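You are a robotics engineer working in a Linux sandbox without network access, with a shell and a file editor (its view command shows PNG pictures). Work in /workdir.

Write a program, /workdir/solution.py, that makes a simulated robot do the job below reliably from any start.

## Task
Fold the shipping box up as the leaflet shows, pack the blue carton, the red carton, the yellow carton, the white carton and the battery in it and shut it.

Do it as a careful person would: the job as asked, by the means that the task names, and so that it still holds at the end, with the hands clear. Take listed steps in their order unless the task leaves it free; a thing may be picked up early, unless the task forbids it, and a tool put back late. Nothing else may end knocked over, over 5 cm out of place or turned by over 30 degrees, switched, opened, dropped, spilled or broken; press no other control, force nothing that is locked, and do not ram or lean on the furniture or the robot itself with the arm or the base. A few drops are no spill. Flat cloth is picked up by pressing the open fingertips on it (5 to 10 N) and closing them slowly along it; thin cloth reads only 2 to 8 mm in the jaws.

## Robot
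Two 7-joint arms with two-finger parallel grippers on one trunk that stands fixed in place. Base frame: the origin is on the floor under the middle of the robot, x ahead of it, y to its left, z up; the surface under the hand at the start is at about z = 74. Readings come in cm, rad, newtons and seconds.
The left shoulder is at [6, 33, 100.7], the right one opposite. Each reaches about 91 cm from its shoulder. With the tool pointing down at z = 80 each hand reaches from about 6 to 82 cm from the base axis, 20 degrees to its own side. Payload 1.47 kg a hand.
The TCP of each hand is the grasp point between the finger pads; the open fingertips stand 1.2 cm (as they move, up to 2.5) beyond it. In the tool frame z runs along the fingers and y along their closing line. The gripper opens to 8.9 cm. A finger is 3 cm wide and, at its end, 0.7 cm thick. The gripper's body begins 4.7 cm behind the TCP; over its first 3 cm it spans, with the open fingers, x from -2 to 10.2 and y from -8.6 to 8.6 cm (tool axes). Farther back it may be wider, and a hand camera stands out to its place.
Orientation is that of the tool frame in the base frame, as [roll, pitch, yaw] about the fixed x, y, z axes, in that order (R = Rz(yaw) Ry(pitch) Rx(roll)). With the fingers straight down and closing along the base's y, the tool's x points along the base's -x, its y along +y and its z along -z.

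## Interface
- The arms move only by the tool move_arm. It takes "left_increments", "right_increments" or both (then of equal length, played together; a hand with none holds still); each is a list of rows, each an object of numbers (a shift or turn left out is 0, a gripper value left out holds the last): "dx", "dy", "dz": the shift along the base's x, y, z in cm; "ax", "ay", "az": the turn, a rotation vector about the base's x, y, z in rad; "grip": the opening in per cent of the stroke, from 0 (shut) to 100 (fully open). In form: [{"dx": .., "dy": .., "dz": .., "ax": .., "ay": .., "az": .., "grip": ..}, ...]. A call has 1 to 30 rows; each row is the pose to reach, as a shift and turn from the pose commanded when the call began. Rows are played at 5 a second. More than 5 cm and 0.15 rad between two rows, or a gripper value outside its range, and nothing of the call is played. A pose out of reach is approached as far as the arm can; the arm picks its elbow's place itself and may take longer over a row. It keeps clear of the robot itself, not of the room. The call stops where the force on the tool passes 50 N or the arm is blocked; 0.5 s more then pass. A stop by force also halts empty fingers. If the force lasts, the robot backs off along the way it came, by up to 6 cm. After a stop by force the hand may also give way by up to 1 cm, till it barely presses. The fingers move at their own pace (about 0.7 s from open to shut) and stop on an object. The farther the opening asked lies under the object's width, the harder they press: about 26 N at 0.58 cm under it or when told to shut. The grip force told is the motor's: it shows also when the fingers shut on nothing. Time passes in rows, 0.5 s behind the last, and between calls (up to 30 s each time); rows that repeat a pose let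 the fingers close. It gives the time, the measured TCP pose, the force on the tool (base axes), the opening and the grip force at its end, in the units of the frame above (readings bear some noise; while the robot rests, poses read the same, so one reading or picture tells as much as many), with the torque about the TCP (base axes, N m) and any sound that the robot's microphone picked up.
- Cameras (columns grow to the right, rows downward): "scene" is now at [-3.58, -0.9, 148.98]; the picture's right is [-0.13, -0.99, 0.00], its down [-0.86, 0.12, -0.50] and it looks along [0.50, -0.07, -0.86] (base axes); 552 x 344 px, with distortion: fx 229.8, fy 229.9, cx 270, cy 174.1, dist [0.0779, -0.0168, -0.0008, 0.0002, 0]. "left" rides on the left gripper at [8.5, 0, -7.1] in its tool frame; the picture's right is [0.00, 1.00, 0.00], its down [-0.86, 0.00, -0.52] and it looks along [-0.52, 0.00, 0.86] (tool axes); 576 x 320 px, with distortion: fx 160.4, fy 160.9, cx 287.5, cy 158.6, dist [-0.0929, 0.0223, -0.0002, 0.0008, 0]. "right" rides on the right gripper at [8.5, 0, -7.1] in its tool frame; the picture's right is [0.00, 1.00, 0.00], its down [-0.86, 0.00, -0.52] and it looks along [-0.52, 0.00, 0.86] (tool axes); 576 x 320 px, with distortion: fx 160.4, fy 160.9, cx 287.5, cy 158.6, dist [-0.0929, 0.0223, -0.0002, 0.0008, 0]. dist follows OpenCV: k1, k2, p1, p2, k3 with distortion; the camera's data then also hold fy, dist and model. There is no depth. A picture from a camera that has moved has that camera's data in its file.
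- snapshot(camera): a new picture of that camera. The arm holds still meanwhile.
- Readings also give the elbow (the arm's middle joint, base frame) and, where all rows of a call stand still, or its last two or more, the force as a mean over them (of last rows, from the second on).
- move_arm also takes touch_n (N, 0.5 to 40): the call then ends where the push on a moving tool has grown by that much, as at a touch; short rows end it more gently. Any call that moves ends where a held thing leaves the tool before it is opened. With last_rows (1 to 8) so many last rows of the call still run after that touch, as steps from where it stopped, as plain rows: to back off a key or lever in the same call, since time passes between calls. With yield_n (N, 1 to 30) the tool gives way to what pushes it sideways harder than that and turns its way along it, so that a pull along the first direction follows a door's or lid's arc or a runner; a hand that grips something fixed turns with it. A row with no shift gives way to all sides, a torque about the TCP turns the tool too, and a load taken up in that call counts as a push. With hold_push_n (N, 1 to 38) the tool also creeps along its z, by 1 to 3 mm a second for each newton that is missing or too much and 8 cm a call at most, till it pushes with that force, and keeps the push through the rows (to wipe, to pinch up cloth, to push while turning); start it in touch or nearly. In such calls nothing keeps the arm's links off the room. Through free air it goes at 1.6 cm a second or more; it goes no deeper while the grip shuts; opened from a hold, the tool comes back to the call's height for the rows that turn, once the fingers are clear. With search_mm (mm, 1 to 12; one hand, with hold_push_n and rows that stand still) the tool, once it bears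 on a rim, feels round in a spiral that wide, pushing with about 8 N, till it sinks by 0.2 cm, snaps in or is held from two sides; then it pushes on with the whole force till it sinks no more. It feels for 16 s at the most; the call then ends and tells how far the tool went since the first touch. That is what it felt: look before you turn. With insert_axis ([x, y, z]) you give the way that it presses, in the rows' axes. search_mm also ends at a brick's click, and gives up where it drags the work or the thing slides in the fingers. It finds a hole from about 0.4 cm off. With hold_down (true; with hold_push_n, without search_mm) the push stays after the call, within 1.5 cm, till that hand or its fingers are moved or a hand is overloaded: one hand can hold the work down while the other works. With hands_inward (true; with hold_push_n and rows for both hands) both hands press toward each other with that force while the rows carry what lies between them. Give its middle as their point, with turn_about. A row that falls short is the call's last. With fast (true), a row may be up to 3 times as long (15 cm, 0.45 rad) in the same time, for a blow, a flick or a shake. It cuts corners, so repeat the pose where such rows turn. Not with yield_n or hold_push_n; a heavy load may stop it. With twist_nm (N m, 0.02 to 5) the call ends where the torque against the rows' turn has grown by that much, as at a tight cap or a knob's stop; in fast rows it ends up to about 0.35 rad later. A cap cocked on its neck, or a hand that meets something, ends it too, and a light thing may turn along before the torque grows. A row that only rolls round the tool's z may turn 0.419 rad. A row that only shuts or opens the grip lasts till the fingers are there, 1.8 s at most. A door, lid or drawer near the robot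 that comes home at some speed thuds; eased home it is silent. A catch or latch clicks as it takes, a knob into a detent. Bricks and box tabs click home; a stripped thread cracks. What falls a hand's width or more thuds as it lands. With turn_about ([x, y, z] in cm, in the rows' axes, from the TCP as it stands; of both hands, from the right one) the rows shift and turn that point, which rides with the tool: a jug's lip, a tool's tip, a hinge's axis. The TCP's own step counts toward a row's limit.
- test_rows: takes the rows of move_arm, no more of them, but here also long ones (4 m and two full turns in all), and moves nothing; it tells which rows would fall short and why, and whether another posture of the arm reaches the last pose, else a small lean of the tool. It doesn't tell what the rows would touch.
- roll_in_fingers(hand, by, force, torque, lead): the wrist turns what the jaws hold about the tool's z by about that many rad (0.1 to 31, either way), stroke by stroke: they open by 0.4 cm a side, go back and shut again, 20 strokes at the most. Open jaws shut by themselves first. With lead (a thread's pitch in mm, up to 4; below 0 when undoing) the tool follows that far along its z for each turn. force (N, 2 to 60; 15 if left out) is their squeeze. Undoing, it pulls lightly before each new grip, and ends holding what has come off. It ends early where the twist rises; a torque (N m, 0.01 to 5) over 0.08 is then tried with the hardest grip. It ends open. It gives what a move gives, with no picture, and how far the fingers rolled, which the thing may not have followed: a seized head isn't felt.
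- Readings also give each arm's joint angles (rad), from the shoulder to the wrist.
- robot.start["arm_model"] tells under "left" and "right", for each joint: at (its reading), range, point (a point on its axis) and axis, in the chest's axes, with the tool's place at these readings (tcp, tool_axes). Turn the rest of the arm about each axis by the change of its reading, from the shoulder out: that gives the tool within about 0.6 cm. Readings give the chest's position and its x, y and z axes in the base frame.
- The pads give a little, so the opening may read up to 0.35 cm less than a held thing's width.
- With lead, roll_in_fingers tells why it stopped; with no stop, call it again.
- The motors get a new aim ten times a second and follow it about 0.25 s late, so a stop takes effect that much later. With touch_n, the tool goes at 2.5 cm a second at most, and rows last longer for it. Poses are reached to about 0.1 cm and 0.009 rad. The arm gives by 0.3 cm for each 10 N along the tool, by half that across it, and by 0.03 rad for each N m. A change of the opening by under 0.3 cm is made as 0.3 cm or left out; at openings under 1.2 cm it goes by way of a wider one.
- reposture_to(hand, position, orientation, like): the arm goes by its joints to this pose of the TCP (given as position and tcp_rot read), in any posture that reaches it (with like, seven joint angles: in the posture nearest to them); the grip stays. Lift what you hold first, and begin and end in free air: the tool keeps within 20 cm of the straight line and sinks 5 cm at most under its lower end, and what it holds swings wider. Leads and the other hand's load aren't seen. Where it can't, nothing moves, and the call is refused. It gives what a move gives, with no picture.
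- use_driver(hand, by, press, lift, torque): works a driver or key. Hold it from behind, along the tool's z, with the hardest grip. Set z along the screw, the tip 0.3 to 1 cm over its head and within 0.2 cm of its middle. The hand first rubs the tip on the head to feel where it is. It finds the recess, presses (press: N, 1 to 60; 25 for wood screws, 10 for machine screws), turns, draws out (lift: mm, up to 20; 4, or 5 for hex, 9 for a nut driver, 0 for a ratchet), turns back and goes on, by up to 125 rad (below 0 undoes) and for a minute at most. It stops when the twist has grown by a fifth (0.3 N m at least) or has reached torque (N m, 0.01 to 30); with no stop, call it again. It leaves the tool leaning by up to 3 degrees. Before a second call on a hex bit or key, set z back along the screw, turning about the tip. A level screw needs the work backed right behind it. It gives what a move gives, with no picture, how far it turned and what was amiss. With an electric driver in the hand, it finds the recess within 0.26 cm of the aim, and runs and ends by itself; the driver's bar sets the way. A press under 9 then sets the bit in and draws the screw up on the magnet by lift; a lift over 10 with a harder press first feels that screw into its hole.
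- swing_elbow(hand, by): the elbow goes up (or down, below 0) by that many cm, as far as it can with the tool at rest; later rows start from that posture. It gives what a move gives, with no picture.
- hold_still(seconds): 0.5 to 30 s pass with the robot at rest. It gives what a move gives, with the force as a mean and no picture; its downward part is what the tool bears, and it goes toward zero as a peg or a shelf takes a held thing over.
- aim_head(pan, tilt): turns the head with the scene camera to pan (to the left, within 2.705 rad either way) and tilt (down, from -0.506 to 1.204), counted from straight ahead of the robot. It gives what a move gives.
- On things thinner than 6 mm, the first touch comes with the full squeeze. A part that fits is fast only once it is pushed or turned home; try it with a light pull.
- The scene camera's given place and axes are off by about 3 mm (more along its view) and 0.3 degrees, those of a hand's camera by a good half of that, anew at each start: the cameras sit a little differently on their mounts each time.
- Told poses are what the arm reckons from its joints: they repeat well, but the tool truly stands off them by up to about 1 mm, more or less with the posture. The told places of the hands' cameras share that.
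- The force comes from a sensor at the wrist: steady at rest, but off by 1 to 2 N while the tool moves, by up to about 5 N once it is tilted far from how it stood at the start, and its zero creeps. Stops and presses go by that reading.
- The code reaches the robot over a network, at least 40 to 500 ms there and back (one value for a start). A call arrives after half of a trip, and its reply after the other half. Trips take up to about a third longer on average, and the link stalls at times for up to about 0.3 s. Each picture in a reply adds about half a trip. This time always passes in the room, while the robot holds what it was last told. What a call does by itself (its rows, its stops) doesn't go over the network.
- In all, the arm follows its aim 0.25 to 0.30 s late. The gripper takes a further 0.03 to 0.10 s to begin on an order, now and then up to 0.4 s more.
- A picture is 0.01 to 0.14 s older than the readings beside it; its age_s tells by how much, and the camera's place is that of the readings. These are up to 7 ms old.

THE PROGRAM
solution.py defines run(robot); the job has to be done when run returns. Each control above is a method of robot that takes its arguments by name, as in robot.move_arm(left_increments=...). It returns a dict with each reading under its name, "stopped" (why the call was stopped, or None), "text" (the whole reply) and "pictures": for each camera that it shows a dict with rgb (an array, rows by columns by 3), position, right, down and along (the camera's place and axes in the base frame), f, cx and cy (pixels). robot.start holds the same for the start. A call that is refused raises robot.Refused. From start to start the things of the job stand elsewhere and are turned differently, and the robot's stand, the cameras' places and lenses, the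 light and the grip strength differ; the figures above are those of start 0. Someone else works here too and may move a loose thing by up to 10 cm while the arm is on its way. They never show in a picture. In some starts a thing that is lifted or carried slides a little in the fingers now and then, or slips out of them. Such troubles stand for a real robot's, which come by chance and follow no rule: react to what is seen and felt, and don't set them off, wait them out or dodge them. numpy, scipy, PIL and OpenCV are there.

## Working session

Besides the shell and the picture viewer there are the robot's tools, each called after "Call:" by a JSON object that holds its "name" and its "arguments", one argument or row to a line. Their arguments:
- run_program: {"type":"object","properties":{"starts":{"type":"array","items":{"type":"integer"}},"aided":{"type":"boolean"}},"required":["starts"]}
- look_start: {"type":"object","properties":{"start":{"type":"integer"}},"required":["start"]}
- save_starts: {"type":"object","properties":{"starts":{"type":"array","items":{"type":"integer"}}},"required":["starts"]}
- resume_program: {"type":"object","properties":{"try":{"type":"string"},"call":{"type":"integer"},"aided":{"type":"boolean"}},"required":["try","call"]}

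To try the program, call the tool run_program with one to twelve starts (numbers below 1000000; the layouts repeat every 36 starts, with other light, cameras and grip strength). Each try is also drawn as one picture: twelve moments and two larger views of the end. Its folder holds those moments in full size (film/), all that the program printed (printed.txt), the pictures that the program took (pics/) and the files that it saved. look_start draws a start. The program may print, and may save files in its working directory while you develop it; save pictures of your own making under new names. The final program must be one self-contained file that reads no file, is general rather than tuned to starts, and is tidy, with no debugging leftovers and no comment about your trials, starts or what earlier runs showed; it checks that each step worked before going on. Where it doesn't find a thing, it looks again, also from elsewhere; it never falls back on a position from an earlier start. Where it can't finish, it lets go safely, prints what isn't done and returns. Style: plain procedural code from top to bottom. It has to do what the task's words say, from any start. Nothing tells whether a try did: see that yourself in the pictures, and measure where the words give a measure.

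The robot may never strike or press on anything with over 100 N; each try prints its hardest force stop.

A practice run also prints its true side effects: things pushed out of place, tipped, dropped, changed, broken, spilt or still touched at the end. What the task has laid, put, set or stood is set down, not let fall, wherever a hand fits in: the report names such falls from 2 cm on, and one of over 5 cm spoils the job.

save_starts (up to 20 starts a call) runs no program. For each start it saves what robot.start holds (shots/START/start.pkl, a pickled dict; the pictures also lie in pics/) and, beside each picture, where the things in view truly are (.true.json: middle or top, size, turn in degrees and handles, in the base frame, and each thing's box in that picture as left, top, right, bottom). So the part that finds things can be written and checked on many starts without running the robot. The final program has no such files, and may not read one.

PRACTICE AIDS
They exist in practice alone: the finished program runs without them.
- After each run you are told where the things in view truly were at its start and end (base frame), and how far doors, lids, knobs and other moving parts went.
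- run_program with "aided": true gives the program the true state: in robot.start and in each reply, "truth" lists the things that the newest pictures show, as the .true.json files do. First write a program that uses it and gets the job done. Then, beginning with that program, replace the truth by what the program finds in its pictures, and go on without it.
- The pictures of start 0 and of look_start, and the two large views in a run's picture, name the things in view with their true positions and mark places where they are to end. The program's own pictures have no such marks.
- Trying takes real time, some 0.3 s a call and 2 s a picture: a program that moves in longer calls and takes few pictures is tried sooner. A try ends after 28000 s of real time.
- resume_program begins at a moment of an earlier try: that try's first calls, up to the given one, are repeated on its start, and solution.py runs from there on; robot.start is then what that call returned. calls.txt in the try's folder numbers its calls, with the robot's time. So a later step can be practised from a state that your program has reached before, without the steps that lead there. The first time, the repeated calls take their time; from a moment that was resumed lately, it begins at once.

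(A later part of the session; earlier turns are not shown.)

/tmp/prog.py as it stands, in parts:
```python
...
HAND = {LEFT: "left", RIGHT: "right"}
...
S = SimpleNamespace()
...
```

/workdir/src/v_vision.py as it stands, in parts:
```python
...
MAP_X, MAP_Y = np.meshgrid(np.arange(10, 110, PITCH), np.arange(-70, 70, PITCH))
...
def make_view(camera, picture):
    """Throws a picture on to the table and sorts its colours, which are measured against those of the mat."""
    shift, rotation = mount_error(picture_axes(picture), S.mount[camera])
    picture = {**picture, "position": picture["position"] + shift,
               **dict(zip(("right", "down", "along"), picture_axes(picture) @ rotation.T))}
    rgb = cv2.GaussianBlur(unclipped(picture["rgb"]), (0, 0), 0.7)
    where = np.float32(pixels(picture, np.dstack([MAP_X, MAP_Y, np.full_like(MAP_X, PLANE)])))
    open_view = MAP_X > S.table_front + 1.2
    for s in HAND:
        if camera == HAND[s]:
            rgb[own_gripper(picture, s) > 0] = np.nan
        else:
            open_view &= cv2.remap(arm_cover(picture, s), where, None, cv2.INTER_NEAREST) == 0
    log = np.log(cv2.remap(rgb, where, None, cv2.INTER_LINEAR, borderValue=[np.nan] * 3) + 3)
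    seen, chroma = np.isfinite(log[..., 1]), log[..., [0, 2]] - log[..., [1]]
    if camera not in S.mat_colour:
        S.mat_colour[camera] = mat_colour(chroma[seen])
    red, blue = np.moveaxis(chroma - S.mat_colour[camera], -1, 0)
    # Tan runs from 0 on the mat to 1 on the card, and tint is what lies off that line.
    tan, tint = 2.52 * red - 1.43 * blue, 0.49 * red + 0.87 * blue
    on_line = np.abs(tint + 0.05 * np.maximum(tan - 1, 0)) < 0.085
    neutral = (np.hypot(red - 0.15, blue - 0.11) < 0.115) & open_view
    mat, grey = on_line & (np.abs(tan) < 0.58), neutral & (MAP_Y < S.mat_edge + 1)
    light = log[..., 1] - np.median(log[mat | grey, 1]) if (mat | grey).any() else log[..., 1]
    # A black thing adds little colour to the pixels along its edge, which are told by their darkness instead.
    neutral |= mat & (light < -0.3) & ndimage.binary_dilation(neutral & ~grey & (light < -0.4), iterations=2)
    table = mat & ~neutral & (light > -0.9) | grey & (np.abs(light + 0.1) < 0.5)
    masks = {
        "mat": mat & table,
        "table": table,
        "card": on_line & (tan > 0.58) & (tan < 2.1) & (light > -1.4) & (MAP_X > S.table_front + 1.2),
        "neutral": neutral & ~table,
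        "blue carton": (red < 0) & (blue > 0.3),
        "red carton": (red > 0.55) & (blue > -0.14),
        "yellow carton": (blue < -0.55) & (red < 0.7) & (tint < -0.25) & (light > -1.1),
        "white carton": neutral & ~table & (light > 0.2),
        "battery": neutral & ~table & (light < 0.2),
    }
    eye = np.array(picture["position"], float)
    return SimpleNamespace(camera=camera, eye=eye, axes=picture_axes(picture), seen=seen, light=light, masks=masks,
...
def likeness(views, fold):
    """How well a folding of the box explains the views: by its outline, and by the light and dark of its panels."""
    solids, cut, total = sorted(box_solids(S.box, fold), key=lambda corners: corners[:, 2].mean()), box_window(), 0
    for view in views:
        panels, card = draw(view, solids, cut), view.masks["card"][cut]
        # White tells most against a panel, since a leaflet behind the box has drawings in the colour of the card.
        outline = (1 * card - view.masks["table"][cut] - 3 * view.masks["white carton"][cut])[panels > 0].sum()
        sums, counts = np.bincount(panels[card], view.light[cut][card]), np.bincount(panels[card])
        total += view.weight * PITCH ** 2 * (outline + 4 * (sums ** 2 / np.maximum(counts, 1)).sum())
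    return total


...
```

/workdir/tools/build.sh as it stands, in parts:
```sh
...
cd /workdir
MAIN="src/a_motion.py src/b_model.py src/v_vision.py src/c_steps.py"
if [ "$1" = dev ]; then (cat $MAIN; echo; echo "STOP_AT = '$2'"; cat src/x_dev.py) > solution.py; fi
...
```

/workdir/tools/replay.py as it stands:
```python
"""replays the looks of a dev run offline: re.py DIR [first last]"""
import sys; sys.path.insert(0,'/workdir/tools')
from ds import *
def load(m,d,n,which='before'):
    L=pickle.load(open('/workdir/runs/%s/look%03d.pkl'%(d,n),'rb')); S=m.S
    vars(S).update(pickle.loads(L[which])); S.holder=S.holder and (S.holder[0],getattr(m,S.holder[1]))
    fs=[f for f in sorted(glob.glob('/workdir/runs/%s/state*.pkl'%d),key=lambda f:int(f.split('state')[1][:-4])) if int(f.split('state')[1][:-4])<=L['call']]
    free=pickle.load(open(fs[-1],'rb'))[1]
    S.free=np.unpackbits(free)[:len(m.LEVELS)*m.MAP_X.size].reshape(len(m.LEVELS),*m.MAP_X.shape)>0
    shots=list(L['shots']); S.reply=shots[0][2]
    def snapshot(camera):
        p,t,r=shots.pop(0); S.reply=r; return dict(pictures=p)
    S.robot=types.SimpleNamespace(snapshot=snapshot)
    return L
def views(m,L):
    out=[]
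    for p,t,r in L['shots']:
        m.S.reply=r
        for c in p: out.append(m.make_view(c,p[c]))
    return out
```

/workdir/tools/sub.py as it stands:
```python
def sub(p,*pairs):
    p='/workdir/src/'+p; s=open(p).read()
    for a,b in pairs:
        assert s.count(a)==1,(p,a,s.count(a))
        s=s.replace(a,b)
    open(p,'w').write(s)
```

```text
truly, parts that move: shipping box left front ear turns from 90 (shut) to 0 (open) degrees: -0 at the start, -12 to 166.1 on the way, 89.6 at the end; shipping box right front ear turns from 90 (shut) to 0 (open) degrees: -0 at the start, -12 to 166.2 on the way, 89.6 at the end; shipping box right side turns from 90 (shut) to 0 (open) degrees: 0 at the start, 0 to 140.3 on the way, 90 at the end; shipping box left side turns from 90 (shut) to 0 (open) degrees: 0 at the start, 0 to 140.3 on the way, 90 at the end; shipping box wall top turns from 90 (shut) to 0 (open) degrees: -0 at the start, -0 to 85.9 on the way, 75.4 at the end; shipping box front wall turns from 90 (shut) to 0 (open) degrees: -0 at the start, -0 to 91.1 on the way, 89.6 at the end; shipping box inner wall turns from 90 (shut) to 0 (open) degrees: 0 at the start, 0 to 126.7 on the way, 103.5 at the end; shipping box left back ear turns from 90 (shut) to 0 (open) degrees: 0 at the start, -11.9 to 166.4 on the way, 95.1 at the end
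Done: the box is folded, packed and shut.

start 235: the program ran to its end; ended at 657 s after 346 calls; force stops 0; side effects: none; picture: runs/080_start235/film.png
truly, at the start (base frame, cm): shipping box middle [57.0, 8.0, 74.1], turned -99.0 degrees; carton middle [50.6, -12.4, 75.0], turned 2.0 degrees; shipping box inside top [57.1, 8.0, 74.3], turned -99.0 degrees; carton middle [41.6, 36.3, 75.0], turned -180.0 degrees; carton middle [65.5, -11.1, 74.9], turned 41.0 degrees; carton middle [77.0, 34.0, 75.0], turned -13.0 degrees; battery middle [69.5, 27.4, 74.8], turned -178.0 degrees; shipping box right front ear middle [45.5, -1.8, 74.1], turned to -0.0 degrees (shut 90.0, open 0.0); shipping box right side middle [55.1, -3.4, 74.1], turned to 0.0 degrees (shut 90.0, open 0.0); shipping box left front ear middle [49.2, 21.0, 74.1], turned to -0.0 degrees (shut 90.0, open 0.0); shipping box right back ear middle [64.5, -4.9, 74.1], turned to 0.0 degrees (shut 90.0, open 0.0); polish bottle middle [49.2, 47.0, 78.4], turned -90.0 degrees; shipping box front wall middle [47.5, 9.6, 74.1], turned to -0.0 degrees (shut 90.0, open 0.0); shipping box wall top middle [44.8, 10.0, 74.1], turned to -0.0 degrees (shut 90.0, open 0.0); shipping box inner wall middle [42.2, 10.5, 74.1], turned to 0.0 degrees (shut 90.0, open 0.0); pick tin middle [42.2, 50.5, 75.4], turned -90.0 degrees
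truly, at the end (base frame, cm): shipping box inside top [46.0, 0.6, 74.3], turned -90.0 degrees; shipping box right lid wing middle [46.0, -8.1, 76.9], turned to 87.8 degrees (shut 90.0, open 0.0); shipping box left lid wing middle [46.0, 9.4, 76.9], turned to 87.8 degrees (shut 90.0, open 0.0); shipping box right side middle [45.8, -8.5, 76.6], turned to 89.9 degrees (shut 90.0, open 0.0); shipping box left side middle [45.8, 9.8, 76.6], turned to 89.8 degrees (shut 90.0, open 0.0); shipping box lid middle [46.3, 0.6, 78.8], turned to 91.2 degrees (shut 90.0, open 0.0); shipping box wall top middle [38.9, 0.6, 79.0], turned to 77.6 degrees (shut 90.0, open 0.0); shipping box inner wall middle [39.3, 0.6, 76.7], turned to 101.3 degrees (shut 90.0, open 0.0); shipping box back wall middle [52.9, 0.6, 76.6], turned to 90.4 degrees (shut 90.0, open 0.0); shipping box front wall middle [38.6, 0.6, 76.6], turned to 89.5 degrees (shut 90.0, open 0.0); polish bottle middle [49.2, 47.0, 78.4], turned -90.0 degrees; pick tin middle [42.2, 50.5, 75.4], turned -90.0 degrees; oil bottle middle [49.2, 53.5, 77.8], turned -90.0 degrees; duster middle [64.8, 51.1, 76.0], its own corners [[58.4, 58.3, 76.8], [63.5, 50.3, 74.1], [61.9, 45.9, 75.9], [70.0, 59.0, 74.1]], 26% lying open; fret eraser middle [42.2, 58.5, 75.5], turned 0.0 degrees; lube bottle middle [49.2, 59.5, 77.0], turned -90.0 degrees
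truly, parts that move: shipping box right front ear turns from 90 (shut) to 0 (open) degrees: -0 at the start, -13.3 to 166.4 on the way, 89.6 at the end; shipping box right side turns from 90 (shut) to 0 (open) degrees: 0 at the start, 0 to 140.9 on the way, 89.9 at the end; shipping box left front ear turns from 90 (shut) to 0 (open) degrees: -0 at the start, -8.7 to 165.9 on the way, 89.6 at the end; shipping box right back ear turns from 90 (shut) to 0 (open) degrees: 0 at the start, -13.3 to 165.9 on the way, 95.3 at the end; shipping box front wall turns from 90 (shut) to 0 (open) degrees: -0 at the start, -0 to 91.2 on the way, 89.5 at the end; shipping box wall top turns from 90 (shut) to 0 (open) degrees: -0 at the start, -0 to 87.2 on the way, 77.6 at the end; shipping box inner wall turns from 90 (shut) to 0 (open) degrees: 0 at the start, 0 to 127.9 on the way, 101.3 at the end; shipping box left side turns from 90 (shut) to 0 (open) degrees: 0 at the start, 0 to 138.7 on the way, 89.8 at the end
Done: the box is folded, packed and shut.

start 266: the program ran to its end; ended at 627 s after 341 calls; force stops 0; side effects: none; picture: runs/080_start266/film.png
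truly, at the start (base frame, cm): shipping box middle [51.9, -2.6, 74.1], turned -108.0 degrees; carton middle [50.1, -25.0, 75.0], turned 50.0 degrees; shipping box inside top [52.0, -2.7, 74.3], turned -108.0 degrees; carton middle [47.4, 19.9, 75.0], turned 7.0 degrees; carton middle [36.3, -24.5, 74.9], turned -53.0 degrees; carton middle [42.1, 27.8, 75.0], turned 113.0 degrees; battery middle [65.6, 14.6, 74.8], turned -152.0 degrees; polish bottle middle [44.2, 37.0, 78.4], turned -90.0 degrees; shipping box left front ear middle [46.1, 11.4, 74.1], turned to -0.0 degrees (shut 90.0, open 0.0); oil bottle middle [44.2, 43.5, 77.8], turned -90.0 degrees; pick tin middle [37.2, 40.5, 75.4], turned -90.0 degrees; shipping box left side middle [55.4, 8.4, 74.1], turned to 0.0 degrees (shut 90.0, open 0.0); duster middle [59.8, 41.1, 76.0], its own corners [[53.4, 48.3, 76.8], [58.5, 40.3, 74.1], [56.8, 35.9, 75.9], [65.0, 49.0, 74.1]], 26% lying open; shipping box right side middle [48.3, -13.6, 74.1], turned to 0.0 degrees (shut 90.0, open 0.0); shipping box right front ear middle [39.1, -10.6, 74.1], turned to -0.0 degrees (shut 90.0, open 0.0); lube bottle middle [44.2, 49.5, 77.0], turned -90.0 degrees
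truly, at the end (base frame, cm): shipping box inside top [41.9, -0.2, 74.3], turned -90.0 degrees; shipping box left lid wing middle [41.9, 8.6, 77.0], turned to 87.7 degrees (shut 90.0, open 0.0); shipping box right lid wing middle [41.8, -9.0, 77.0], turned to 87.8 degrees (shut 90.0, open 0.0); shipping box left side middle [41.7, 9.0, 76.6], turned to 89.4 degrees (shut 90.0, open 0.0); shipping box right side middle [41.6, -9.4, 76.6], turned to 89.9 degrees (shut 90.0, open 0.0); polish bottle middle [44.2, 37.0, 78.4], turned -90.0 degrees; shipping box lid middle [42.1, -0.2, 78.8], turned to 90.5 degrees (shut 90.0, open 0.0); shipping box wall top middle [34.8, -0.2, 79.0], turned to 74.3 degrees (shut 90.0, open 0.0); pick tin middle [37.2, 40.5, 75.4], turned -90.0 degrees; shipping box inner wall middle [35.2, -0.2, 76.8], turned to 104.5 degrees (shut 90.0, open 0.0); shipping box back wall middle [48.8, -0.2, 76.6], turned to 90.7 degrees (shut 90.0, open 0.0); shipping box front wall middle [34.5, -0.2, 76.6], turned to 89.6 degrees (shut 90.0, open 0.0); oil bottle middle [44.2, 43.5, 77.8], turned -90.0 degrees; duster middle [59.8, 41.1, 76.0], its own corners [[53.4, 48.3, 76.8], [58.5, 40.3, 74.1], [56.8, 35.9, 75.9], [65.0, 49.0, 74.1]], 26% lying open; fret eraser middle [37.2, 48.5, 75.5], turned 0.0 degrees; lube bottle middle [44.2, 49.5, 77.0], turned -90.0 degrees
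truly, parts that move: shipping box left front ear turns from 90 (shut) to 0 (open) degrees: -0 at the start, -9 to 166.7 on the way, 89.6 at the end; shipping box left side turns from 90 (shut) to 0 (open) degrees: 0 at the start, 0 to 138.8 on the way, 89.4 at the end; shipping box right side turns from 90 (shut) to 0 (open) degrees: 0 at the start, 0 to 140.7 on the way, 89.9 at the end; shipping box right front ear turns from 90 (shut) to 0 (open) degrees: -0 at the start, -12.8 to 166.2 on the way, 89.6 at the end; shipping box left back ear turns from 90 (shut) to 0 (open) degrees: 0 at the start, -8.9 to 165.7 on the way, 94.8 at the end; shipping box front wall turns from 90 (shut) to 0 (open) degrees: -0 at the start, -0 to 91.2 on the way, 89.6 at the end; shipping box wall top turns from 90 (shut) to 0 (open) degrees: -0 at the start, -0 to 83.8 on the way, 74.3 at the end; shipping box inner wall turns from 90 (shut) to 0 (open) degrees: 0 at the start, 0 to 128.2 on the way, 104.5 at the end
Done: the box is folded, packed and shut.

start 240: the program ran to its end; ended at 737 s after 346 calls; force stops 0; side effects: none; picture: runs/080_start240/film.png
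truly, at the start (base frame, cm): shipping box middle [49.7, -11.6, 74.1], turned -88.0 degrees; carton middle [47.8, -33.4, 75.0], turned 112.0 degrees; shipping box inside top [49.9, -11.6, 74.3], turned -88.0 degrees; carton middle [37.0, 9.9, 75.0], turned 106.0 degrees; carton middle [36.2, -30.9, 74.9], turned -22.0 degrees; carton middle [59.0, 11.2, 75.0], turned -144.0 degrees; battery middle [51.1, 9.3, 74.8], turned 153.0 degrees; polish bottle middle [44.2, 27.0, 78.4], turned -90.0 degrees; shipping box left side middle [49.3, 0.0, 74.1], turned to 0.0 degrees (shut 90.0, open 0.0); shipping box left front ear middle [39.6, -0.4, 74.1], turned to -0.0 degrees (shut 90.0, open 0.0); oil bottle middle [44.2, 33.5, 77.8], turned -90.0 degrees; pick tin middle [37.2, 30.5, 75.4], turned -90.0 degrees; shipping box left back ear middle [58.8, 0.3, 74.1], turned to 0.0 degrees (shut 90.0, open 0.0); duster middle [59.8, 31.1, 76.0], its own corners [[53.4, 38.3, 76.8], [58.5, 30.3, 74.1], [56.9, 25.9, 75.9], [65.0, 39.0, 74.1]], 26% lying open; lube bottle middle [44.2, 39.5, 77.0], turned -90.0 degrees; fret eraser middle [37.2, 38.5, 75.5], turned 0.0 degrees
truly, at the end (base frame, cm): shipping box inside top [42.2, -2.6, 74.3], turned -90.0 degrees; polish bottle middle [44.2, 27.0, 78.4], turned -90.0 degrees; shipping box left lid wing middle [42.3, 6.2, 76.9], turned to 87.8 degrees (shut 90.0, open 0.0); shipping box right lid wing middle [42.2, -11.4, 76.9], turned to 87.8 degrees (shut 90.0, open 0.0); shipping box left side middle [42.1, 6.6, 76.6], turned to 89.8 degrees (shut 90.0, open 0.0); shipping box right side middle [42.0, -11.8, 76.6], turned to 90.1 degrees (shut 90.0, open 0.0); oil bottle middle [44.2, 33.5, 77.8], turned -90.0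 degrees; pick tin middle [37.2, 30.5, 75.4], turned -90.0 degrees; shipping box lid middle [42.5, -2.6, 78.7], turned to 91.3 degrees (shut 90.0, open 0.0); shipping box wall top middle [35.2, -2.6, 79.0], turned to 77.8 degrees (shut 90.0, open 0.0); lube bottle middle [44.2, 39.5, 77.0], turned -90.0 degrees; fret eraser middle [37.2, 38.5, 75.5], turned 0.0 degrees; shipping box inner wall middle [35.5, -2.6, 76.7], turned to 101.1 degrees (shut 90.0, open 0.0); shipping box back wall middle [49.1, -2.7, 76.6], turned to 90.7 degrees (shut 90.0, open 0.0); duster middle [59.8, 31.1, 76.0], its own corners [[53.4, 38.3, 76.8], [58.5, 30.3, 74.1], [56.9, 25.9, 75.9], [65.0, 39.0, 74.1]], 26% lying open; shipping box front wall middle [34.8, -2.6, 76.6], turned to 89.5 degrees (shut 90.0, open 0.0)
truly, parts that move: shipping box left side turns from 90 (shut) to 0 (open) degrees: 0 at the start, 0 to 139.8 on the way, 89.8 at the end; shipping box left front ear turns from 90 (shut) to 0 (open) degrees: -0 at the start, -11.1 to 166 on the way, 89.6 at the end; shipping box left back ear turns from 90 (shut) to 0 (open) degrees: 0 at the start, -11.1 to 166.2 on the way, 96.1 at the end; shipping box left lid wing turns from 90 (shut) to 0 (open) degrees: 0 at the start, 0 to 103 on the way, 87.8 at the end; shipping box back wall turns from 90 (shut) to 0 (open) degrees: -0 at the start, -1.7 to 90.7 on the way, 90.7 at the end; shipping box right side turns from 90 (shut) to 0 (open) degrees: 0 at the start, 0 to 139.3 on the way, 90.1 at the end; shipping box right front ear turns from 90 (shut) to 0 (open) degrees: -0 at the start, -10 to 166.7 on the way, 89.6 at the end; shipping box right back ear turns from 90 (shut) to 0 (open) degrees: 0 at the start, -10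 to 166.3 on the way, 95.7 at the end
Done: the box is folded, packed and shut.

start 243: the program ran to its end; ended at 702 s after 358 calls; force stops 0; side effects: none; picture: runs/080_start243/film.png
truly, at the start (base frame, cm): shipping box middle [45.8, -0.6, 74.1], turned -93.0 degrees; carton middle [41.4, -27.5, 75.0], turned 46.0 degrees; shipping box inside top [46.0, -0.6, 74.3], turned -93.0 degrees; carton middle [44.7, 26.0, 75.0], turned 125.0 degrees; carton middle [55.5, -27.0, 74.9], turned 126.0 degrees; carton middle [59.6, 17.8, 75.0], turned 154.0 degrees; battery middle [57.7, 24.2, 74.8], turned -97.0 degrees; polish bottle middle [44.2, 37.0, 78.4], turned -90.0 degrees; shipping box left side middle [46.5, 11.0, 74.1], turned to 0.0 degrees (shut 90.0, open 0.0); shipping box left front ear middle [36.8, 11.5, 74.1], turned to -0.0 degrees (shut 90.0, open 0.0); shipping box right side middle [45.1, -12.1, 74.1], turned to 0.0 degrees (shut 90.0, open 0.0); shipping box left back ear middle [56.0, 10.4, 74.1], turned to 0.0 degrees (shut 90.0, open 0.0); shipping box right front ear middle [35.4, -11.5, 74.1], turned to -0.0 degrees (shut 90.0, open 0.0); oil bottle middle [44.2, 43.5, 77.8], turned -90.0 degrees; shipping box right back ear middle [54.7, -12.6, 74.1], turned to 0.0 degrees (shut 90.0, open 0.0); pick tin middle [37.2, 40.5, 75.4], turned -90.0 degrees
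truly, at the end (base frame, cm): shipping box inside top [41.3, -2.8, 74.3], turned -94.0 degrees; shipping box left side middle [41.8, 6.4, 76.6], turned to 89.8 degrees (shut 90.0, open 0.0); shipping box left lid wing middle [42.0, 6.0, 76.8], turned to 87.8 degrees (shut 90.0, open 0.0); shipping box right side middle [40.4, -11.9, 76.6], turned to 89.8 degrees (shut 90.0, open 0.0); shipping box right lid wing middle [40.7, -11.5, 76.8], turned to 87.8 degrees (shut 90.0, open 0.0); polish bottle middle [44.2, 37.0, 78.4], turned -90.0 degrees; shipping box lid middle [41.5, -2.8, 78.6], turned to 92.1 degrees (shut 90.0, open 0.0); shipping box wall top middle [34.3, -2.2, 79.0], turned to 78.4 degrees (shut 90.0, open 0.0); shipping box inner wall middle [34.6, -2.3, 76.7], turned to 101.0 degrees (shut 90.0, open 0.0); shipping box front wall middle [33.9, -2.2, 76.6], turned to 89.6 degrees (shut 90.0, open 0.0); shipping box back wall middle [48.2, -3.3, 76.6], turned to 90.7 degrees (shut 90.0, open 0.0); pick tin middle [37.2, 40.5, 75.4], turned -90.0 degrees; oil bottle middle [44.2, 43.5, 77.8], turned -90.0 degrees; duster middle [59.8, 41.1, 76.0], its own corners [[53.4, 48.3, 76.8], [58.5, 40.3, 74.1], [56.8, 35.9, 75.9], [65.0, 49.0, 74.1]], 26% lying open; fret eraser middle [37.2, 48.5, 75.5], turned 0.0 degrees; lube bottle middle [44.2, 49.5, 77.0], turned -90.0 degrees
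truly, parts that move: shipping box left side turns from 90 (shut) to 0 (open) degrees: 0 at the start, 0 to 140.4 on the way, 89.8 at the end; shipping box left front ear turns from 90 (shut) to 0 (open) degrees: -0 at the start, -12.2 to 167.3 on the way, 89.6 at the end; shipping box right side turns from 90 (shut) to 0 (open) degrees: 0 at the start, 0 to 139.8 on the way, 89.8 at the end; shipping box left back ear turns from 90 (shut) to 0 (open) degrees: 0 at the start, -12.1 to 165.5 on the way, 95.4 at the end; shipping box right front ear turns from 90 (shut) to 0 (open) degrees: -0 at the start, -10.9 to 166.7 on the way, 89.6 at the end; shipping box right back ear turns from 90 (shut) to 0 (open) degrees: 0 at the start, -10.9 to 166.8 on the way, 95.8 at the end; shipping box left lid wing turns from 90 (shut) to 0 (open) degrees: 0 at the start, 0 to 103.9 on the way, 87.8 at the end; shipping box front wall turns from 90 (shut) to 0 (open) degrees: -0 at the start, -0 to 91.1 on the way, 89.6 at the end
Done: the box is folded, packed and shut.

start 268: the program ran to its end; ended at 707 s after 349 calls; force stops 0; side effects: none; picture: runs/080_start268/film.png
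truly, at the start (base frame, cm): shipping box middle [61.1, -19.6, 74.1], turned -98.0 degrees; carton middle [47.2, -36.5, 75.0], turned -163.0 degrees; shipping box inside top [61.3, -19.6, 74.3], turned -98.0 degrees; carton middle [58.4, 5.7, 75.0], turned -1.0 degrees; carton middle [64.0, -38.1, 74.9], turned -13.0 degrees; carton middle [62.8, 16.4, 75.0], turned -34.0 degrees; battery middle [72.4, 9.0, 74.8], turned -35.0 degrees; shipping box inner wall middle [46.2, -17.5, 74.1], turned to 0.0 degrees (shut 90.0, open 0.0); shipping box right front ear middle [49.8, -29.7, 74.1], turned to -0.0 degrees (shut 90.0, open 0.0); shipping box wall top middle [48.9, -17.9, 74.1], turned to -0.0 degrees (shut 90.0, open 0.0); polish bottle middle [49.2, 27.0, 78.4], turned -90.0 degrees; shipping box front wall middle [51.6, -18.3, 74.1], turned to -0.0 degrees (shut 90.0, open 0.0); pick tin middle [42.2, 30.5, 75.4], turned -90.0 degrees; shipping box right side middle [59.5, -31.1, 74.1], turned to 0.0 degrees (shut 90.0, open 0.0); oil bottle middle [49.2, 33.5, 77.8], turned -90.0 degrees; shipping box left front ear middle [53.1, -6.8, 74.1], turned to -0.0 degrees (shut 90.0, open 0.0)
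truly, at the end (base frame, cm): shipping box inside top [46.2, -8.1, 74.3], turned -90.0 degrees; shipping box right lid wing middle [46.2, -16.8, 76.9], turned to 87.8 degrees (shut 90.0, open 0.0); shipping box left lid wing middle [46.3, 0.7, 76.9], turned to 87.7 degrees (shut 90.0, open 0.0); shipping box right side middle [46.0, -17.2, 76.6], turned to 90.0 degrees (shut 90.0, open 0.0); shipping box left side middle [46.1, 1.1, 76.6], turned to 89.5 degrees (shut 90.0, open 0.0); polish bottle middle [49.2, 27.0, 78.4], turned -90.0 degrees; pick tin middle [42.2, 30.5, 75.4], turned -90.0 degrees; shipping box lid middle [46.5, -8.1, 78.7], turned to 91.2 degrees (shut 90.0, open 0.0); oil bottle middle [49.2, 33.5, 77.8], turned -90.0 degrees; shipping box wall top middle [39.2, -8.0, 79.0], turned to 76.6 degrees (shut 90.0, open 0.0); shipping box inner wall middle [39.6, -8.0, 76.7], turned to 102.3 degrees (shut 90.0, open 0.0); shipping box back wall middle [53.2, -8.1, 76.6], turned to 90.7 degrees (shut 90.0, open 0.0); shipping box front wall middle [38.9, -8.0, 76.6], turned to 89.6 degrees (shut 90.0, open 0.0); duster middle [64.8, 31.1, 76.0], its own corners [[58.4, 38.3, 76.8], [63.5, 30.3, 74.1], [61.8, 26.0, 75.9], [70.0, 39.0, 74.1]], 26% lying open; fret eraser middle [42.2, 38.5, 75.5], turned 0.0 degrees; lube bottle middle [49.2, 39.5, 77.0], turned -90.0 degrees
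truly, parts that move: shipping box inner wall turns from 90 (shut) to 0 (open) degrees: 0 at the start, 0 to 128.7 on the way, 102.3 at the end; shipping box right front ear turns from 90 (shut) to 0 (open) degrees: -0 at the start, -11 to 166.3 on the way, 89.6 at the end; shipping box wall top turns from 90 (shut) to 0 (open) degrees: -0 at the start, -0 to 85.4 on the way, 76.6 at the end; shipping box front wall turns from 90 (shut) to 0 (open) degrees: -0 at the start, -0 to 91.2 on the way, 89.6 at the end; shipping box right side turns from 90 (shut) to 0 (open) degrees: 0 at the start, 0 to 139.8 on the way, 90 at the end; shipping box left front ear turns from 90 (shut) to 0 (open) degrees: -0 at the start, -9.3 to 166.1 on the way, 89.6 at the end; shipping box left side turns from 90 (shut) to 0 (open) degrees: 0 at the start, 0 to 139 on the way, 89.5 at the end; shipping box left back ear turns from 90 (shut) to 0 (open) degrees: 0 at the start, -9.3 to 166.2 on the way, 96 at the end
Done: the box is folded, packed and shut.

start 272: the program ran to its end; ended at 657 s after 335 calls; force stops 0; side effects: none; picture: runs/080_start272/film.png
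truly, at the start (base frame, cm): shipping box middle [44.7, -11.8, 74.1], turned -100.0 degrees; carton middle [36.8, -34.3, 75.0], turned 115.0 degrees; shipping box inside top [44.9, -11.8, 74.3], turned -100.0 degrees; carton middle [41.0, 12.4, 75.0], turned -43.0 degrees; carton middle [48.3, -34.7, 74.9], turned 68.0 degrees; carton middle [60.7, 17.4, 75.0], turned -102.0 degrees; battery middle [63.8, 1.6, 74.8], turned -13.0 degrees; polish bottle middle [39.2, 27.0, 78.4], turned -90.0 degrees; shipping box left side middle [46.8, -0.4, 74.1], turned to 0.0 degrees (shut 90.0, open 0.0); shipping box left front ear middle [37.2, 1.4, 74.1], turned to -0.0 degrees (shut 90.0, open 0.0); oil bottle middle [39.2, 33.5, 77.8], turned -90.0 degrees; duster middle [54.8, 31.1, 76.0], its own corners [[48.4, 38.3, 76.8], [53.5, 30.3, 74.1], [51.8, 25.9, 75.9], [60.0, 39.0, 74.1]], 26% lying open; shipping box left back ear middle [56.2, -2.1, 74.1], turned to 0.0 degrees (shut 90.0, open 0.0); shipping box right side middle [42.6, -23.1, 74.1], turned to 0.0 degrees (shut 90.0, open 0.0); pick tin middle [32.2, 30.5, 75.4], turned -90.0 degrees; shipping box right front ear middle [33.1, -21.4, 74.1], turned to -0.0 degrees (shut 90.0, open 0.0)
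truly, at the end (base frame, cm): shipping box inside top [42.2, -4.5, 74.3], turned -92.0 degrees; polish bottle middle [39.2, 27.0, 78.4], turned -90.0 degrees; shipping box right lid wing middle [42.1, -13.3, 77.0], turned to 87.9 degrees (shut 90.0, open 0.0); shipping box left lid wing middle [42.6, 4.3, 77.0], turned to 87.9 degrees (shut 90.0, open 0.0); shipping box right side middle [41.8, -13.6, 76.6], turned to 90.6 degrees (shut 90.0, open 0.0); shipping box left side middle [42.3, 4.6, 76.6], turned to 90.5 degrees (shut 90.0, open 0.0); oil bottle middle [39.2, 33.5, 77.8], turned -90.0 degrees; pick tin middle [32.2, 30.5, 75.4], turned -90.0 degrees; shipping box lid middle [42.6, -4.5, 78.8], turned to 91.3 degrees (shut 90.0, open 0.0); duster middle [54.8, 31.1, 76.0], its own corners [[48.4, 38.3, 76.8], [53.5, 30.3, 74.1], [51.8, 25.9, 75.9], [60.0, 39.0, 74.1]], 26% lying open; shipping box wall top middle [35.2, -4.3, 79.0], turned to 76.5 degrees (shut 90.0, open 0.0); shipping box back wall middle [49.2, -4.7, 76.6], turned to 89.6 degrees (shut 90.0, open 0.0); shipping box inner wall middle [35.6, -4.3, 76.7], turned to 102.4 degrees (shut 90.0, open 0.0); shipping box front wall middle [34.9, -4.3, 76.6], turned to 89.6 degrees (shut 90.0, open 0.0); lube bottle middle [39.2, 39.5, 77.0], turned -90.0 degrees; fret eraser middle [32.2, 38.5, 75.5], turned 0.0 degrees
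truly, parts that move: shipping box left side turns from 90 (shut) to 0 (open) degrees: 0 at the start, 0 to 139.9 on the way, 90.5 at the end; shipping box left front ear turns from 90 (shut) to 0 (open) degrees: -0 at the start, -11.2 to 166.4 on the way, 89.6 at the end; shipping box left back ear turns from 90 (shut) to 0 (open) degrees: 0 at the start, -11.1 to 167.1 on the way, 95.5 at the end; shipping box right side turns from 90 (shut) to 0 (open) degrees: 0 at the start, 0 to 141 on the way, 90.6 at the end; shipping box right front ear turns from 90 (shut) to 0 (open) degrees: -0 at the start, -13.4 to 165.9 on the way, 89.6 at the end; shipping box front wall turns from 90 (shut) to 0 (open) degrees: -0 at the start, -0 to 91.1 on the way, 89.6 at the end; shipping box wall top turns from 90 (shut) to 0 (open) degrees: -0 at the start, -0 to 85.2 on the way, 76.5 at the end; shipping box inner wall turns from 90 (shut) to 0 (open) degrees: 0 at the start, 0 to 129.2 on the way, 102.4 at the end
Done: the box is folded, packed and shut.
```

```bash
cd /workdir; cat tools/inc.sh; tools/inc.sh 080 | cut -c1-220; ls runs/080_start46 | head -30
```

```text
#!/bin/bash
# inc.sh RUN: incidents in the logs of a dev run
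for d in runs/$1_start*; do echo "--- $d"; grep -v "^==\|^   L[0-9]\|^      q\|^   cpu\|^Done\|click, click\|fold_ear: stopped in row.*left the tool" $d/log.txt | cut -c1-210; grep "^==" $d/log.txt | sed 's/  (call.*//' | uniq -c | awk '$1>1 && !($1==5 && $3=="packing")'; done
--- runs/080_start205
--- runs/080_start215
   NOTE c121 fold_front: stopped in row 4 (left hand): the held thing left the tool
   NOTE c124 fold_front: stopped in row 1 (left hand): the held thing left the tool
--- runs/080_start218
--- runs/080_start222
   NOTE c119 fold_front: stopped in row 4 (left hand): the held thing left the tool
--- runs/080_start235
   NOTE c121 fold_front: stopped in row 4 (left hand): the held thing left the tool
--- runs/080_start240
--- runs/080_start243
      6 == packing the items
      3 == tucking in the flap
--- runs/080_start249
--- runs/080_start266
   NOTE c120 fold_front: stopped in row 4 (left hand): the held thing left the tool
--- runs/080_start268
   NOTE c90 park: left hand out of reach, approached as far as the arm can: row 1 (row 1: the arm is stretched; short by 1.6 cm and 0.0 rad)
--- runs/080_start272
--- runs/080_start46
   NOTE c302 carry: stopped in row 16 (left hand): the held thing left the tool
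packing the items: stopped in row 16 (left hand): the held thing left the tool; the commanded pose is now the measured one
      7 == packing the items
calls.txt
film
film.png
log.txt
look001.pkl
look002.pkl
look003.pkl
look004.pkl
look005.pkl
look006.pkl
look007.pkl
look008.pkl
look009.pkl
look010.pkl
look011.pkl
look012.pkl
look013.pkl
look014.pkl
look015.pkl
look016.pkl
look017.pkl
look018.pkl
look019.pkl
look020.pkl
look021.pkl
look022.pkl
look023.pkl
look024.pkl
look025.pkl
look026.pkl
```

```bash
cd /workdir; tail -42 runs/080_start243/log.txt | cut -c1-200; grep -n "tuck_flap\|shut_wings\|# ==" runs/080_start243/trace.txt | tail -42 | sed 's/ q\[[^]]*\]//g' | cut -c1-170
```

```text
   L27 box 42.5 0.1 20 err -0.08 -0.04 -0.1 bw=39 flap=62 llw=58 rlw=59
== placing the box for packing  (call 213, t=442)
   L28 box 42.5 -2.9 0 err -0.09 -0.04 0.3 bw=39 flap=63 llw=57 rlw=57
== packing the items  (call 220, t=454)
   L29 blue carton [ -1.3 -24.7] 46 blu:0.2/0
   L30 blue carton [ -1.3 -24.8] 45 blu:0.3/-0
   L31 blue carton [ 0.2 -5.7] 0 blu:0.5/-1
   L32 box 42.5 -3.0 0 err -0.10 -0.01 0.4 bw=39 flap=63 llw=58 rlw=56
== packing the items  (call 236, t=480)
   L33 red carton [ 2.5 29.1] -55 red:0.1/0
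   L34 red carton [ 2.4 29.2] -55 red:0.2/0
   L35 red carton [0.2 5.4] -0 red:0.2/0
   L36 box 42.5 -3.0 0 err -0.09 0.00 0.2 bw=39 flap=63 llw=58 rlw=56
== packing the items  (call 252, t=507)
   L37 yellow carton [ 12.8 -24.3] -56 yel:0.2/-1
   L38 yellow carton [ 12.5 -23.8] -55 yel:0.4/-1
   L39 yellow carton [ 1.2 -0.4] 89 yel:0.4/-0
   L40 box 42.5 -3.0 0 err -0.09 0.01 0.3 bw=39 flap=63 llw=58 rlw=56
== packing the items  (call 268, t=538)
   L41 white carton [17.2 20.8] -27 whi:0.1/-1
   L42 white carton [17.3 20.7] -30 whi:0.1/-3
   L43 white carton [-2.8  0.3] 89 whi:0.3/-0
   L44 box 42.5 -3.0 0 err -0.09 -0.00 0.3 bw=39 flap=63 llw=58 rlw=56
== packing the items  (call 284, t=566)
   L45 yellow carton [ 1.6 -0.1] -89 yel:0.2/-0
   L46 box 42.5 -3.0 0 err -0.08 0.02 0.2 bw=39 flap=63 llw=58 rlw=56
== packing the items  (call 290, t=572)
   L47 battery [15.4 27.3] 84 bat:0.2/1
   L48 battery [15.5 27.2] 81 bat:0.2/-2
   L49 battery [4.8 0.2] -88 bat:0.3/1
   L50 box 42.5 -3.0 0 err -0.09 0.01 0.2 bw=39 flap=63 llw=58 rlw=56
      q l1:0.7..3.0
== lowering the wings into the box  (call 307, t=604)
   L51 box 41.8 -3.2 0 err -0.11 -0.06 0.3 bw=90 l=60 flap=63 llw=90 rlw=91
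== tucking in the flap  (call 318, t=625)
   L52 box 41.4 -3.1 -0 err -0.18 -0.03 -0.4 bw=87(90) l=91 flap=4(90) llw=90 rlw=91
== tucking in the flap  (call 331, t=650)
   L53 box 41.2 -2.9 -3  bw=89 l=90 flap=0(88) llw=90 rlw=91
== tucking in the flap  (call 345, t=676)
   L54 box 40.9 -2.8 -4  bw=87(91) l=94 llw=90 rlw=91
Done: the box is folded, packed and shut.
   cpu 37
147:# == folding the back wall  (call 167, t=331)
157:# == folding the lid flap  (call 177, t=354)
165:# == folding the right lid wing  (call 185, t=380)
174:# == folding the left lid wing  (call 193, t=400)
190:# == placing the box for packing  (call 213, t=442)
196:# == packing the items  (call 220, t=454)
211:# == packing the items  (call 236, t=480)
226:# == packing the items  (call 252, t=507)
241:# == packing the items  (call 268, t=538)
256:# == packing the items  (call 284, t=566)
261:# == packing the items  (call 290, t=572)
278:# == lowering the wings into the box  (call 307, t=604)
288:# == tucking in the flap  (call 318, t=625)
289:c319 t631 tuck_flap/1539 [-5.8  2.6 16.9] g3.35 F[-0.8  0.9 -0.1] | [ 8.5 -2.   3. ] g0.00 F[ 1.3  0.4 -0.2]
290:c320 t634 tuck_flap/1542 [-4.3  2.4  7. ] g3.53 F[-5.6  0.8  2.9] | [ 8.5 -2.   2.9] g0.00 F[ 4.   0.7 -0.2]
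291:c321 t636 tuck_flap/1549 [-5.4  2.6  5.7] g5.62 F[ 1.5 -0.2  2.1] | [ 8.4 -2.   2.9] g0.00 F[ 0.8  0.5 -0.1]
292:c322 t637 tuck_flap/1551 [-5.5  2.5  5.2] g5.62 F[0.3 0.7 2.6] | [ 8.5 -2.   2.9] g0.00 F[0.5 0.9 0. ]
293:c323 t638 tuck_flap/1551 [-5.5  2.5  5. ] g5.62 F[-0.2  0.7  2.9] | [ 8.5 -2.   2.9] g0.00 F[0.8 0.8 0. ]
294:c324 t639 tuck_flap/1551 [-5.5  2.6  4.9] g5.62 F[1.  0.3 2.7] | [ 8.5 -2.   2.9] g0.00 F[0.6 0.9 0.1]
295:c325 t642 tuck_flap/1554 [-5.5  2.6  4.8] g5.62 F[0.1 0.3 2.8] | [ 8.5 -2.   2.9] g0.00 F[ 0.6  0.7 -0.1]
296:c326 t643 tuck_flap/1555 [-5.6  2.5  9.9] g5.54 F[-0.2  0.1 -0.3] | [10.9 -2.   2.9] g0.00 F[ 0.5  1.  -0.2]
297:c327 t644 tuck_flap/1556 [-5.6  2.5  9.9] g5.54 F[-0.2  0.  -0.1] | [10.9 -6.1 10.9] g0.00 F[ 0.5  0.6 -0.3]
300:# == tucking in the flap  (call 331, t=650)
301:c332 t656 tuck_flap/1539 [-7.   2.5  9.3] g3.46 F[-0.8  0.6 -0.4] | [ 8.5 -2.1  3. ] g0.00 F[1.7 0.7 0.5]
302:c333 t659 tuck_flap/1542 [-4.8  2.6  6.3] g3.56 F[-13.7   4.2  -1.9] | [ 9.3 -2.5  3.2] g0.00 F[13.1 -3.3 -2.1]
303:c334 t661 tuck_flap/1549 [-6.1  2.5  5.6] g5.62 F[-0.9 -0.2  0.1] | [ 8.5 -2.   3. ] g0.00 F[0.6 0.4 0.1]
304:c335 t662 tuck_flap/1551 [-6.   2.6  5.2] g5.62 F[-0.1  0.2 -0.1] | [ 8.5 -2.   3. ] g0.00 F[0.6 0.6 0. ]
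305:c336 t663 tuck_flap/1551 [-6.1  2.6  4.9] g5.62 F[0.2 0.2 0. ] | [ 8.5 -2.   3. ] g0.00 F[0.5 0.4 0.1]
306:c337 t664 tuck_flap/1551 [-6.1  2.6  4.7] g5.62 F[-0.   0.3 -0.1] | [ 8.5 -2.   3. ] g0.00 F[0.8 0.4 0.2]
307:c338 t667 tuck_flap/1554 [-6.1  2.6  4.7] g5.62 F[0. 0. 0.] | [ 8.5 -2.   3. ] g0.00 F[0.6 0.3 0. ]
308:c339 t668 tuck_flap/1555 [-6.1  2.6 10. ] g5.62 F[ 0.1  0.  -0.3] | [10.9 -2.   3. ] g0.00 F[0.1 0.7 0.1]
309:c340 t669 tuck_flap/1556 [-6.1  2.6  9.9] g5.62 F[ 0.2  0.1 -0.4] | [10.9 -5.9 10.9] g0.00 F[0.2 0.9 0.2]
313:# == tucking in the flap  (call 345, t=676)
314:c346 t683 tuck_flap/1539 [-7.   2.5  9.2] g3.38 F[-0.6  0.4 -0.5] | [ 8.5 -2.   3. ] g0.00 F[1.4 0.7 0.3]
315:c347 t686 tuck_flap/1542 [-4.8  2.7  6.5] g3.60 F[-12.    3.7  -1.5] | [ 9.3 -2.4  3.1] g0.00 F[11.1 -2.9  0.1]
316:c348 t688 tuck_flap/1549 [-6.   2.5  5.6] g5.65 F[ 0.1  0.  -0.3] | [ 8.5 -2.   3. ] g0.00 F[ 0.6  0.3 -0.1]
317:c349 t689 tuck_flap/1551 [-6.   2.5  5.2] g5.65 F[ 0.2 -0.1  0.1] | [ 8.5 -2.   3. ] g0.00 F[0.2 0.3 0. ]
318:c350 t690 tuck_flap/1551 [-6.   2.5  4.9] g5.65 F[0.3 0.2 0.1] | [ 8.5 -2.   3. ] g0.00 F[ 0.6  0.3 -0.1]
319:c351 t691 tuck_flap/1551 [-6.   2.5  4.8] g5.65 F[0.2 0.1 0. ] | [ 8.5 -2.   3. ] g0.00 F[ 0.5  0.2 -0.2]
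320:c352 t694 tuck_flap/1554 [-6.   2.5  4.8] g5.65 F[ 0.3 -0.1  0.1] | [ 8.5 -2.   3. ] g0.00 F[ 0.6  0.1 -0.3]
321:c353 t695 tuck_flap/1555 [-6.   2.5 10. ] g5.65 F[-0.1  0.3 -0.3] | [11. -2.  3.] g0.00 F[0.3 0.8 0.1]
322:c354 t696 tuck_flap/1556 [-6.   2.5 10. ] g5.65 F[-0.2 -0.2  0. ] | [11. -6. 11.] g0.00 F[ 0.1  0.5 -0.6]
```

View /workdir/runs/080_start243/film.png

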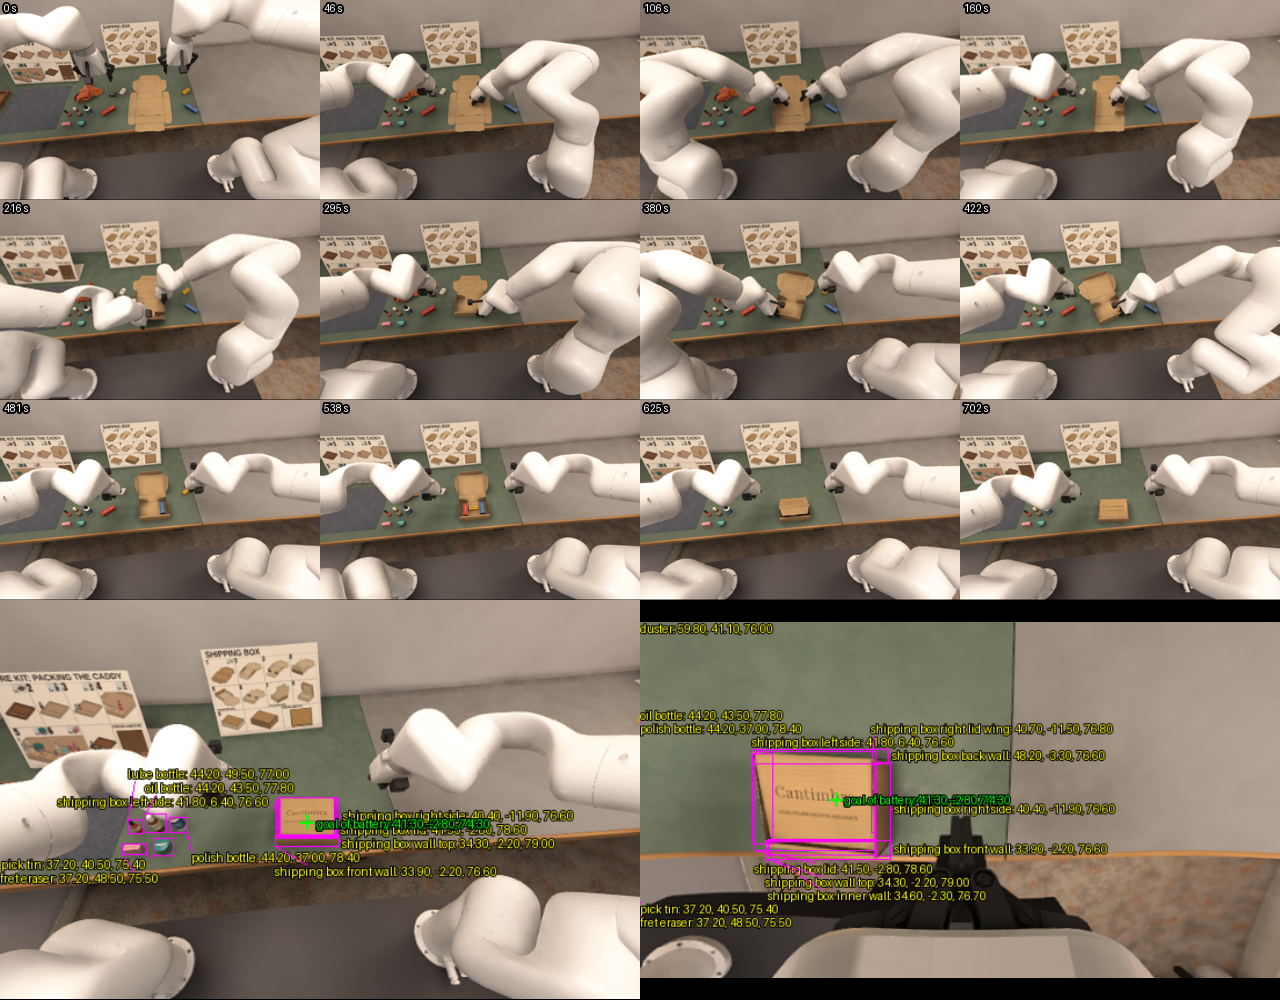

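```bash
cd /workdir; export OMP_NUM_THREADS=1; cat tools/showlook.py; python tools/showlook.py 080_start243 52
```

```text
"""showlook.py DIR n [thing]: pictures, and maps with the model after the look"""
import sys; sys.path.insert(0,'/workdir/tools')
from replay import *
m=build(); S=m.S; d=sys.argv[1]; ims=[]
for n in map(int,sys.argv[2].split(',')):
    L=load(m,d,n,'after'); vs=views(m,L)
    for v,(p,t,r) in zip(vs,L['shots']):
        cut=m.box_window(); sol=m.box_solids(S.box,S.fold)
        if len(sys.argv)>3:
            B=pickle.loads(L['before']); T=S.items.get(sys.argv[3]) or B['items'][sys.argv[3]]; cut=m.window(T,14); sol=m.item_solids(sys.argv[3],*T[:3])
        ims.append(np.hstack([cv2.resize(list(p.values())[0]['rgb'],(540,300)),cv2.resize(paint(m,v,sol,cut),(300,300),interpolation=cv2.INTER_NEAREST)]))
save(tile(ims,2))
```

View /workdir/view/a.png

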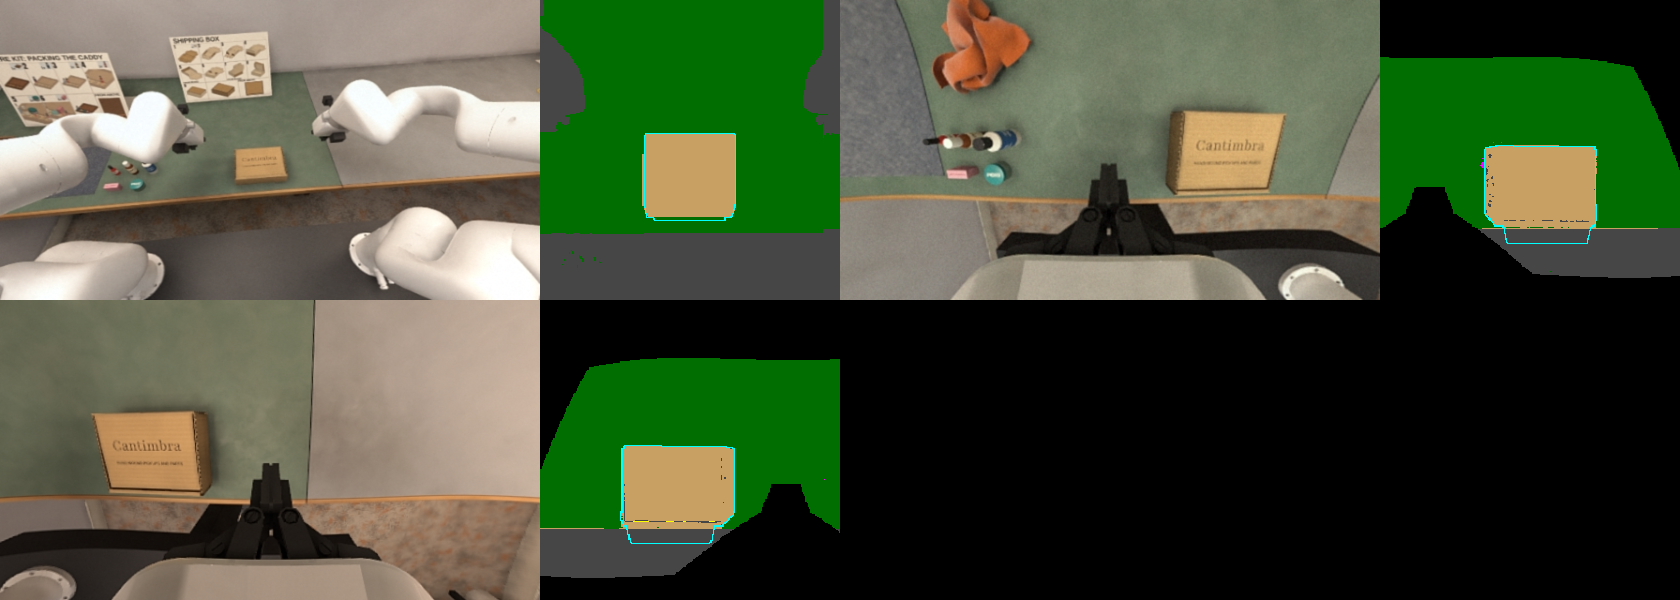

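```bash
cd /workdir; cat tools/margins.py; cd tools; cat > /tmp/e.py <<'EOF'
from sub import sub
sub('v_vision.py',
("""    open_view = MAP_X > S.table_front + 1.2
    for s in HAND:""","""    on_table, open_view = MAP_X > S.table_front + 1.2, np.ones(MAP_X.shape, bool)
    for s in HAND:"""),
("""< 0.115) & open_view
    mat, grey""","""< 0.115) & open_view & on_table
    card = on_line & (tan > 0.58) & (tan < 2.1)
    mat, grey"""),
("""        "card": on_line & (tan > 0.58) & (tan < 2.1) & (light > -1.4) & (MAP_X > S.table_front + 1.2),
""","""        "floor": seen & open_view & ~on_table & ~card,
        "card": card & (light > -1.4) & on_table,
"""),
("""        # White tells most against a panel, since a leaflet behind the box has drawings in the colour of the card.
        outline = (1 * card - view.masks["table"][cut] - 3 * view.masks["white carton"][cut])[panels > 0].sum()
""","""        bare, white = view.masks["table"][cut] | view.masks["floor"][cut], view.masks["white carton"][cut]
        # White tells most against a panel, since a leaflet behind the box has drawings in the colour of the card.
        outline = (1 * card - bare - 3 * white)[panels > 0].sum()
"""))
EOF
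PYTHONPATH=. python /tmp/e.py; ls ../runs | sed 's/_start.*//' | uniq -c | tail -12
```

```text
"""margins.py TAGPART DIR...: likeness of the crease's angles against the expected one"""
import sys; sys.path.insert(0,'/workdir/tools')
from replay import *
import re, os
np.set_printoptions(precision=0,suppress=True,linewidth=200)
m=build(); S=m.S
for d in sorted(sum((glob.glob('/workdir/runs/%s*'%a) for a in sys.argv[2:]),[])):
    if not os.path.exists(d+'/log.txt'): continue
    g=re.search(r'== folding the (%s) .*\n(?:   L.*\n)*?   L(\d+).*\n==' % sys.argv[1],open(d+'/log.txt').read())
    if not g: continue
    name=g.group(1); d=d.split('/')[-1]; L=load(m,d,int(g.group(2))); V=views(m,L)
    base=m.likeness(V,S.fold)
    print(d,np.array([m.likeness(V,{**S.fold,name:a})-base for a in range(0,101,10)]))
      1 065
      1 066
      1 067
      1 068
      1 069
      4 070
      5 071
      1 072
      1 073
     12 074
     12 075
     12 080
```

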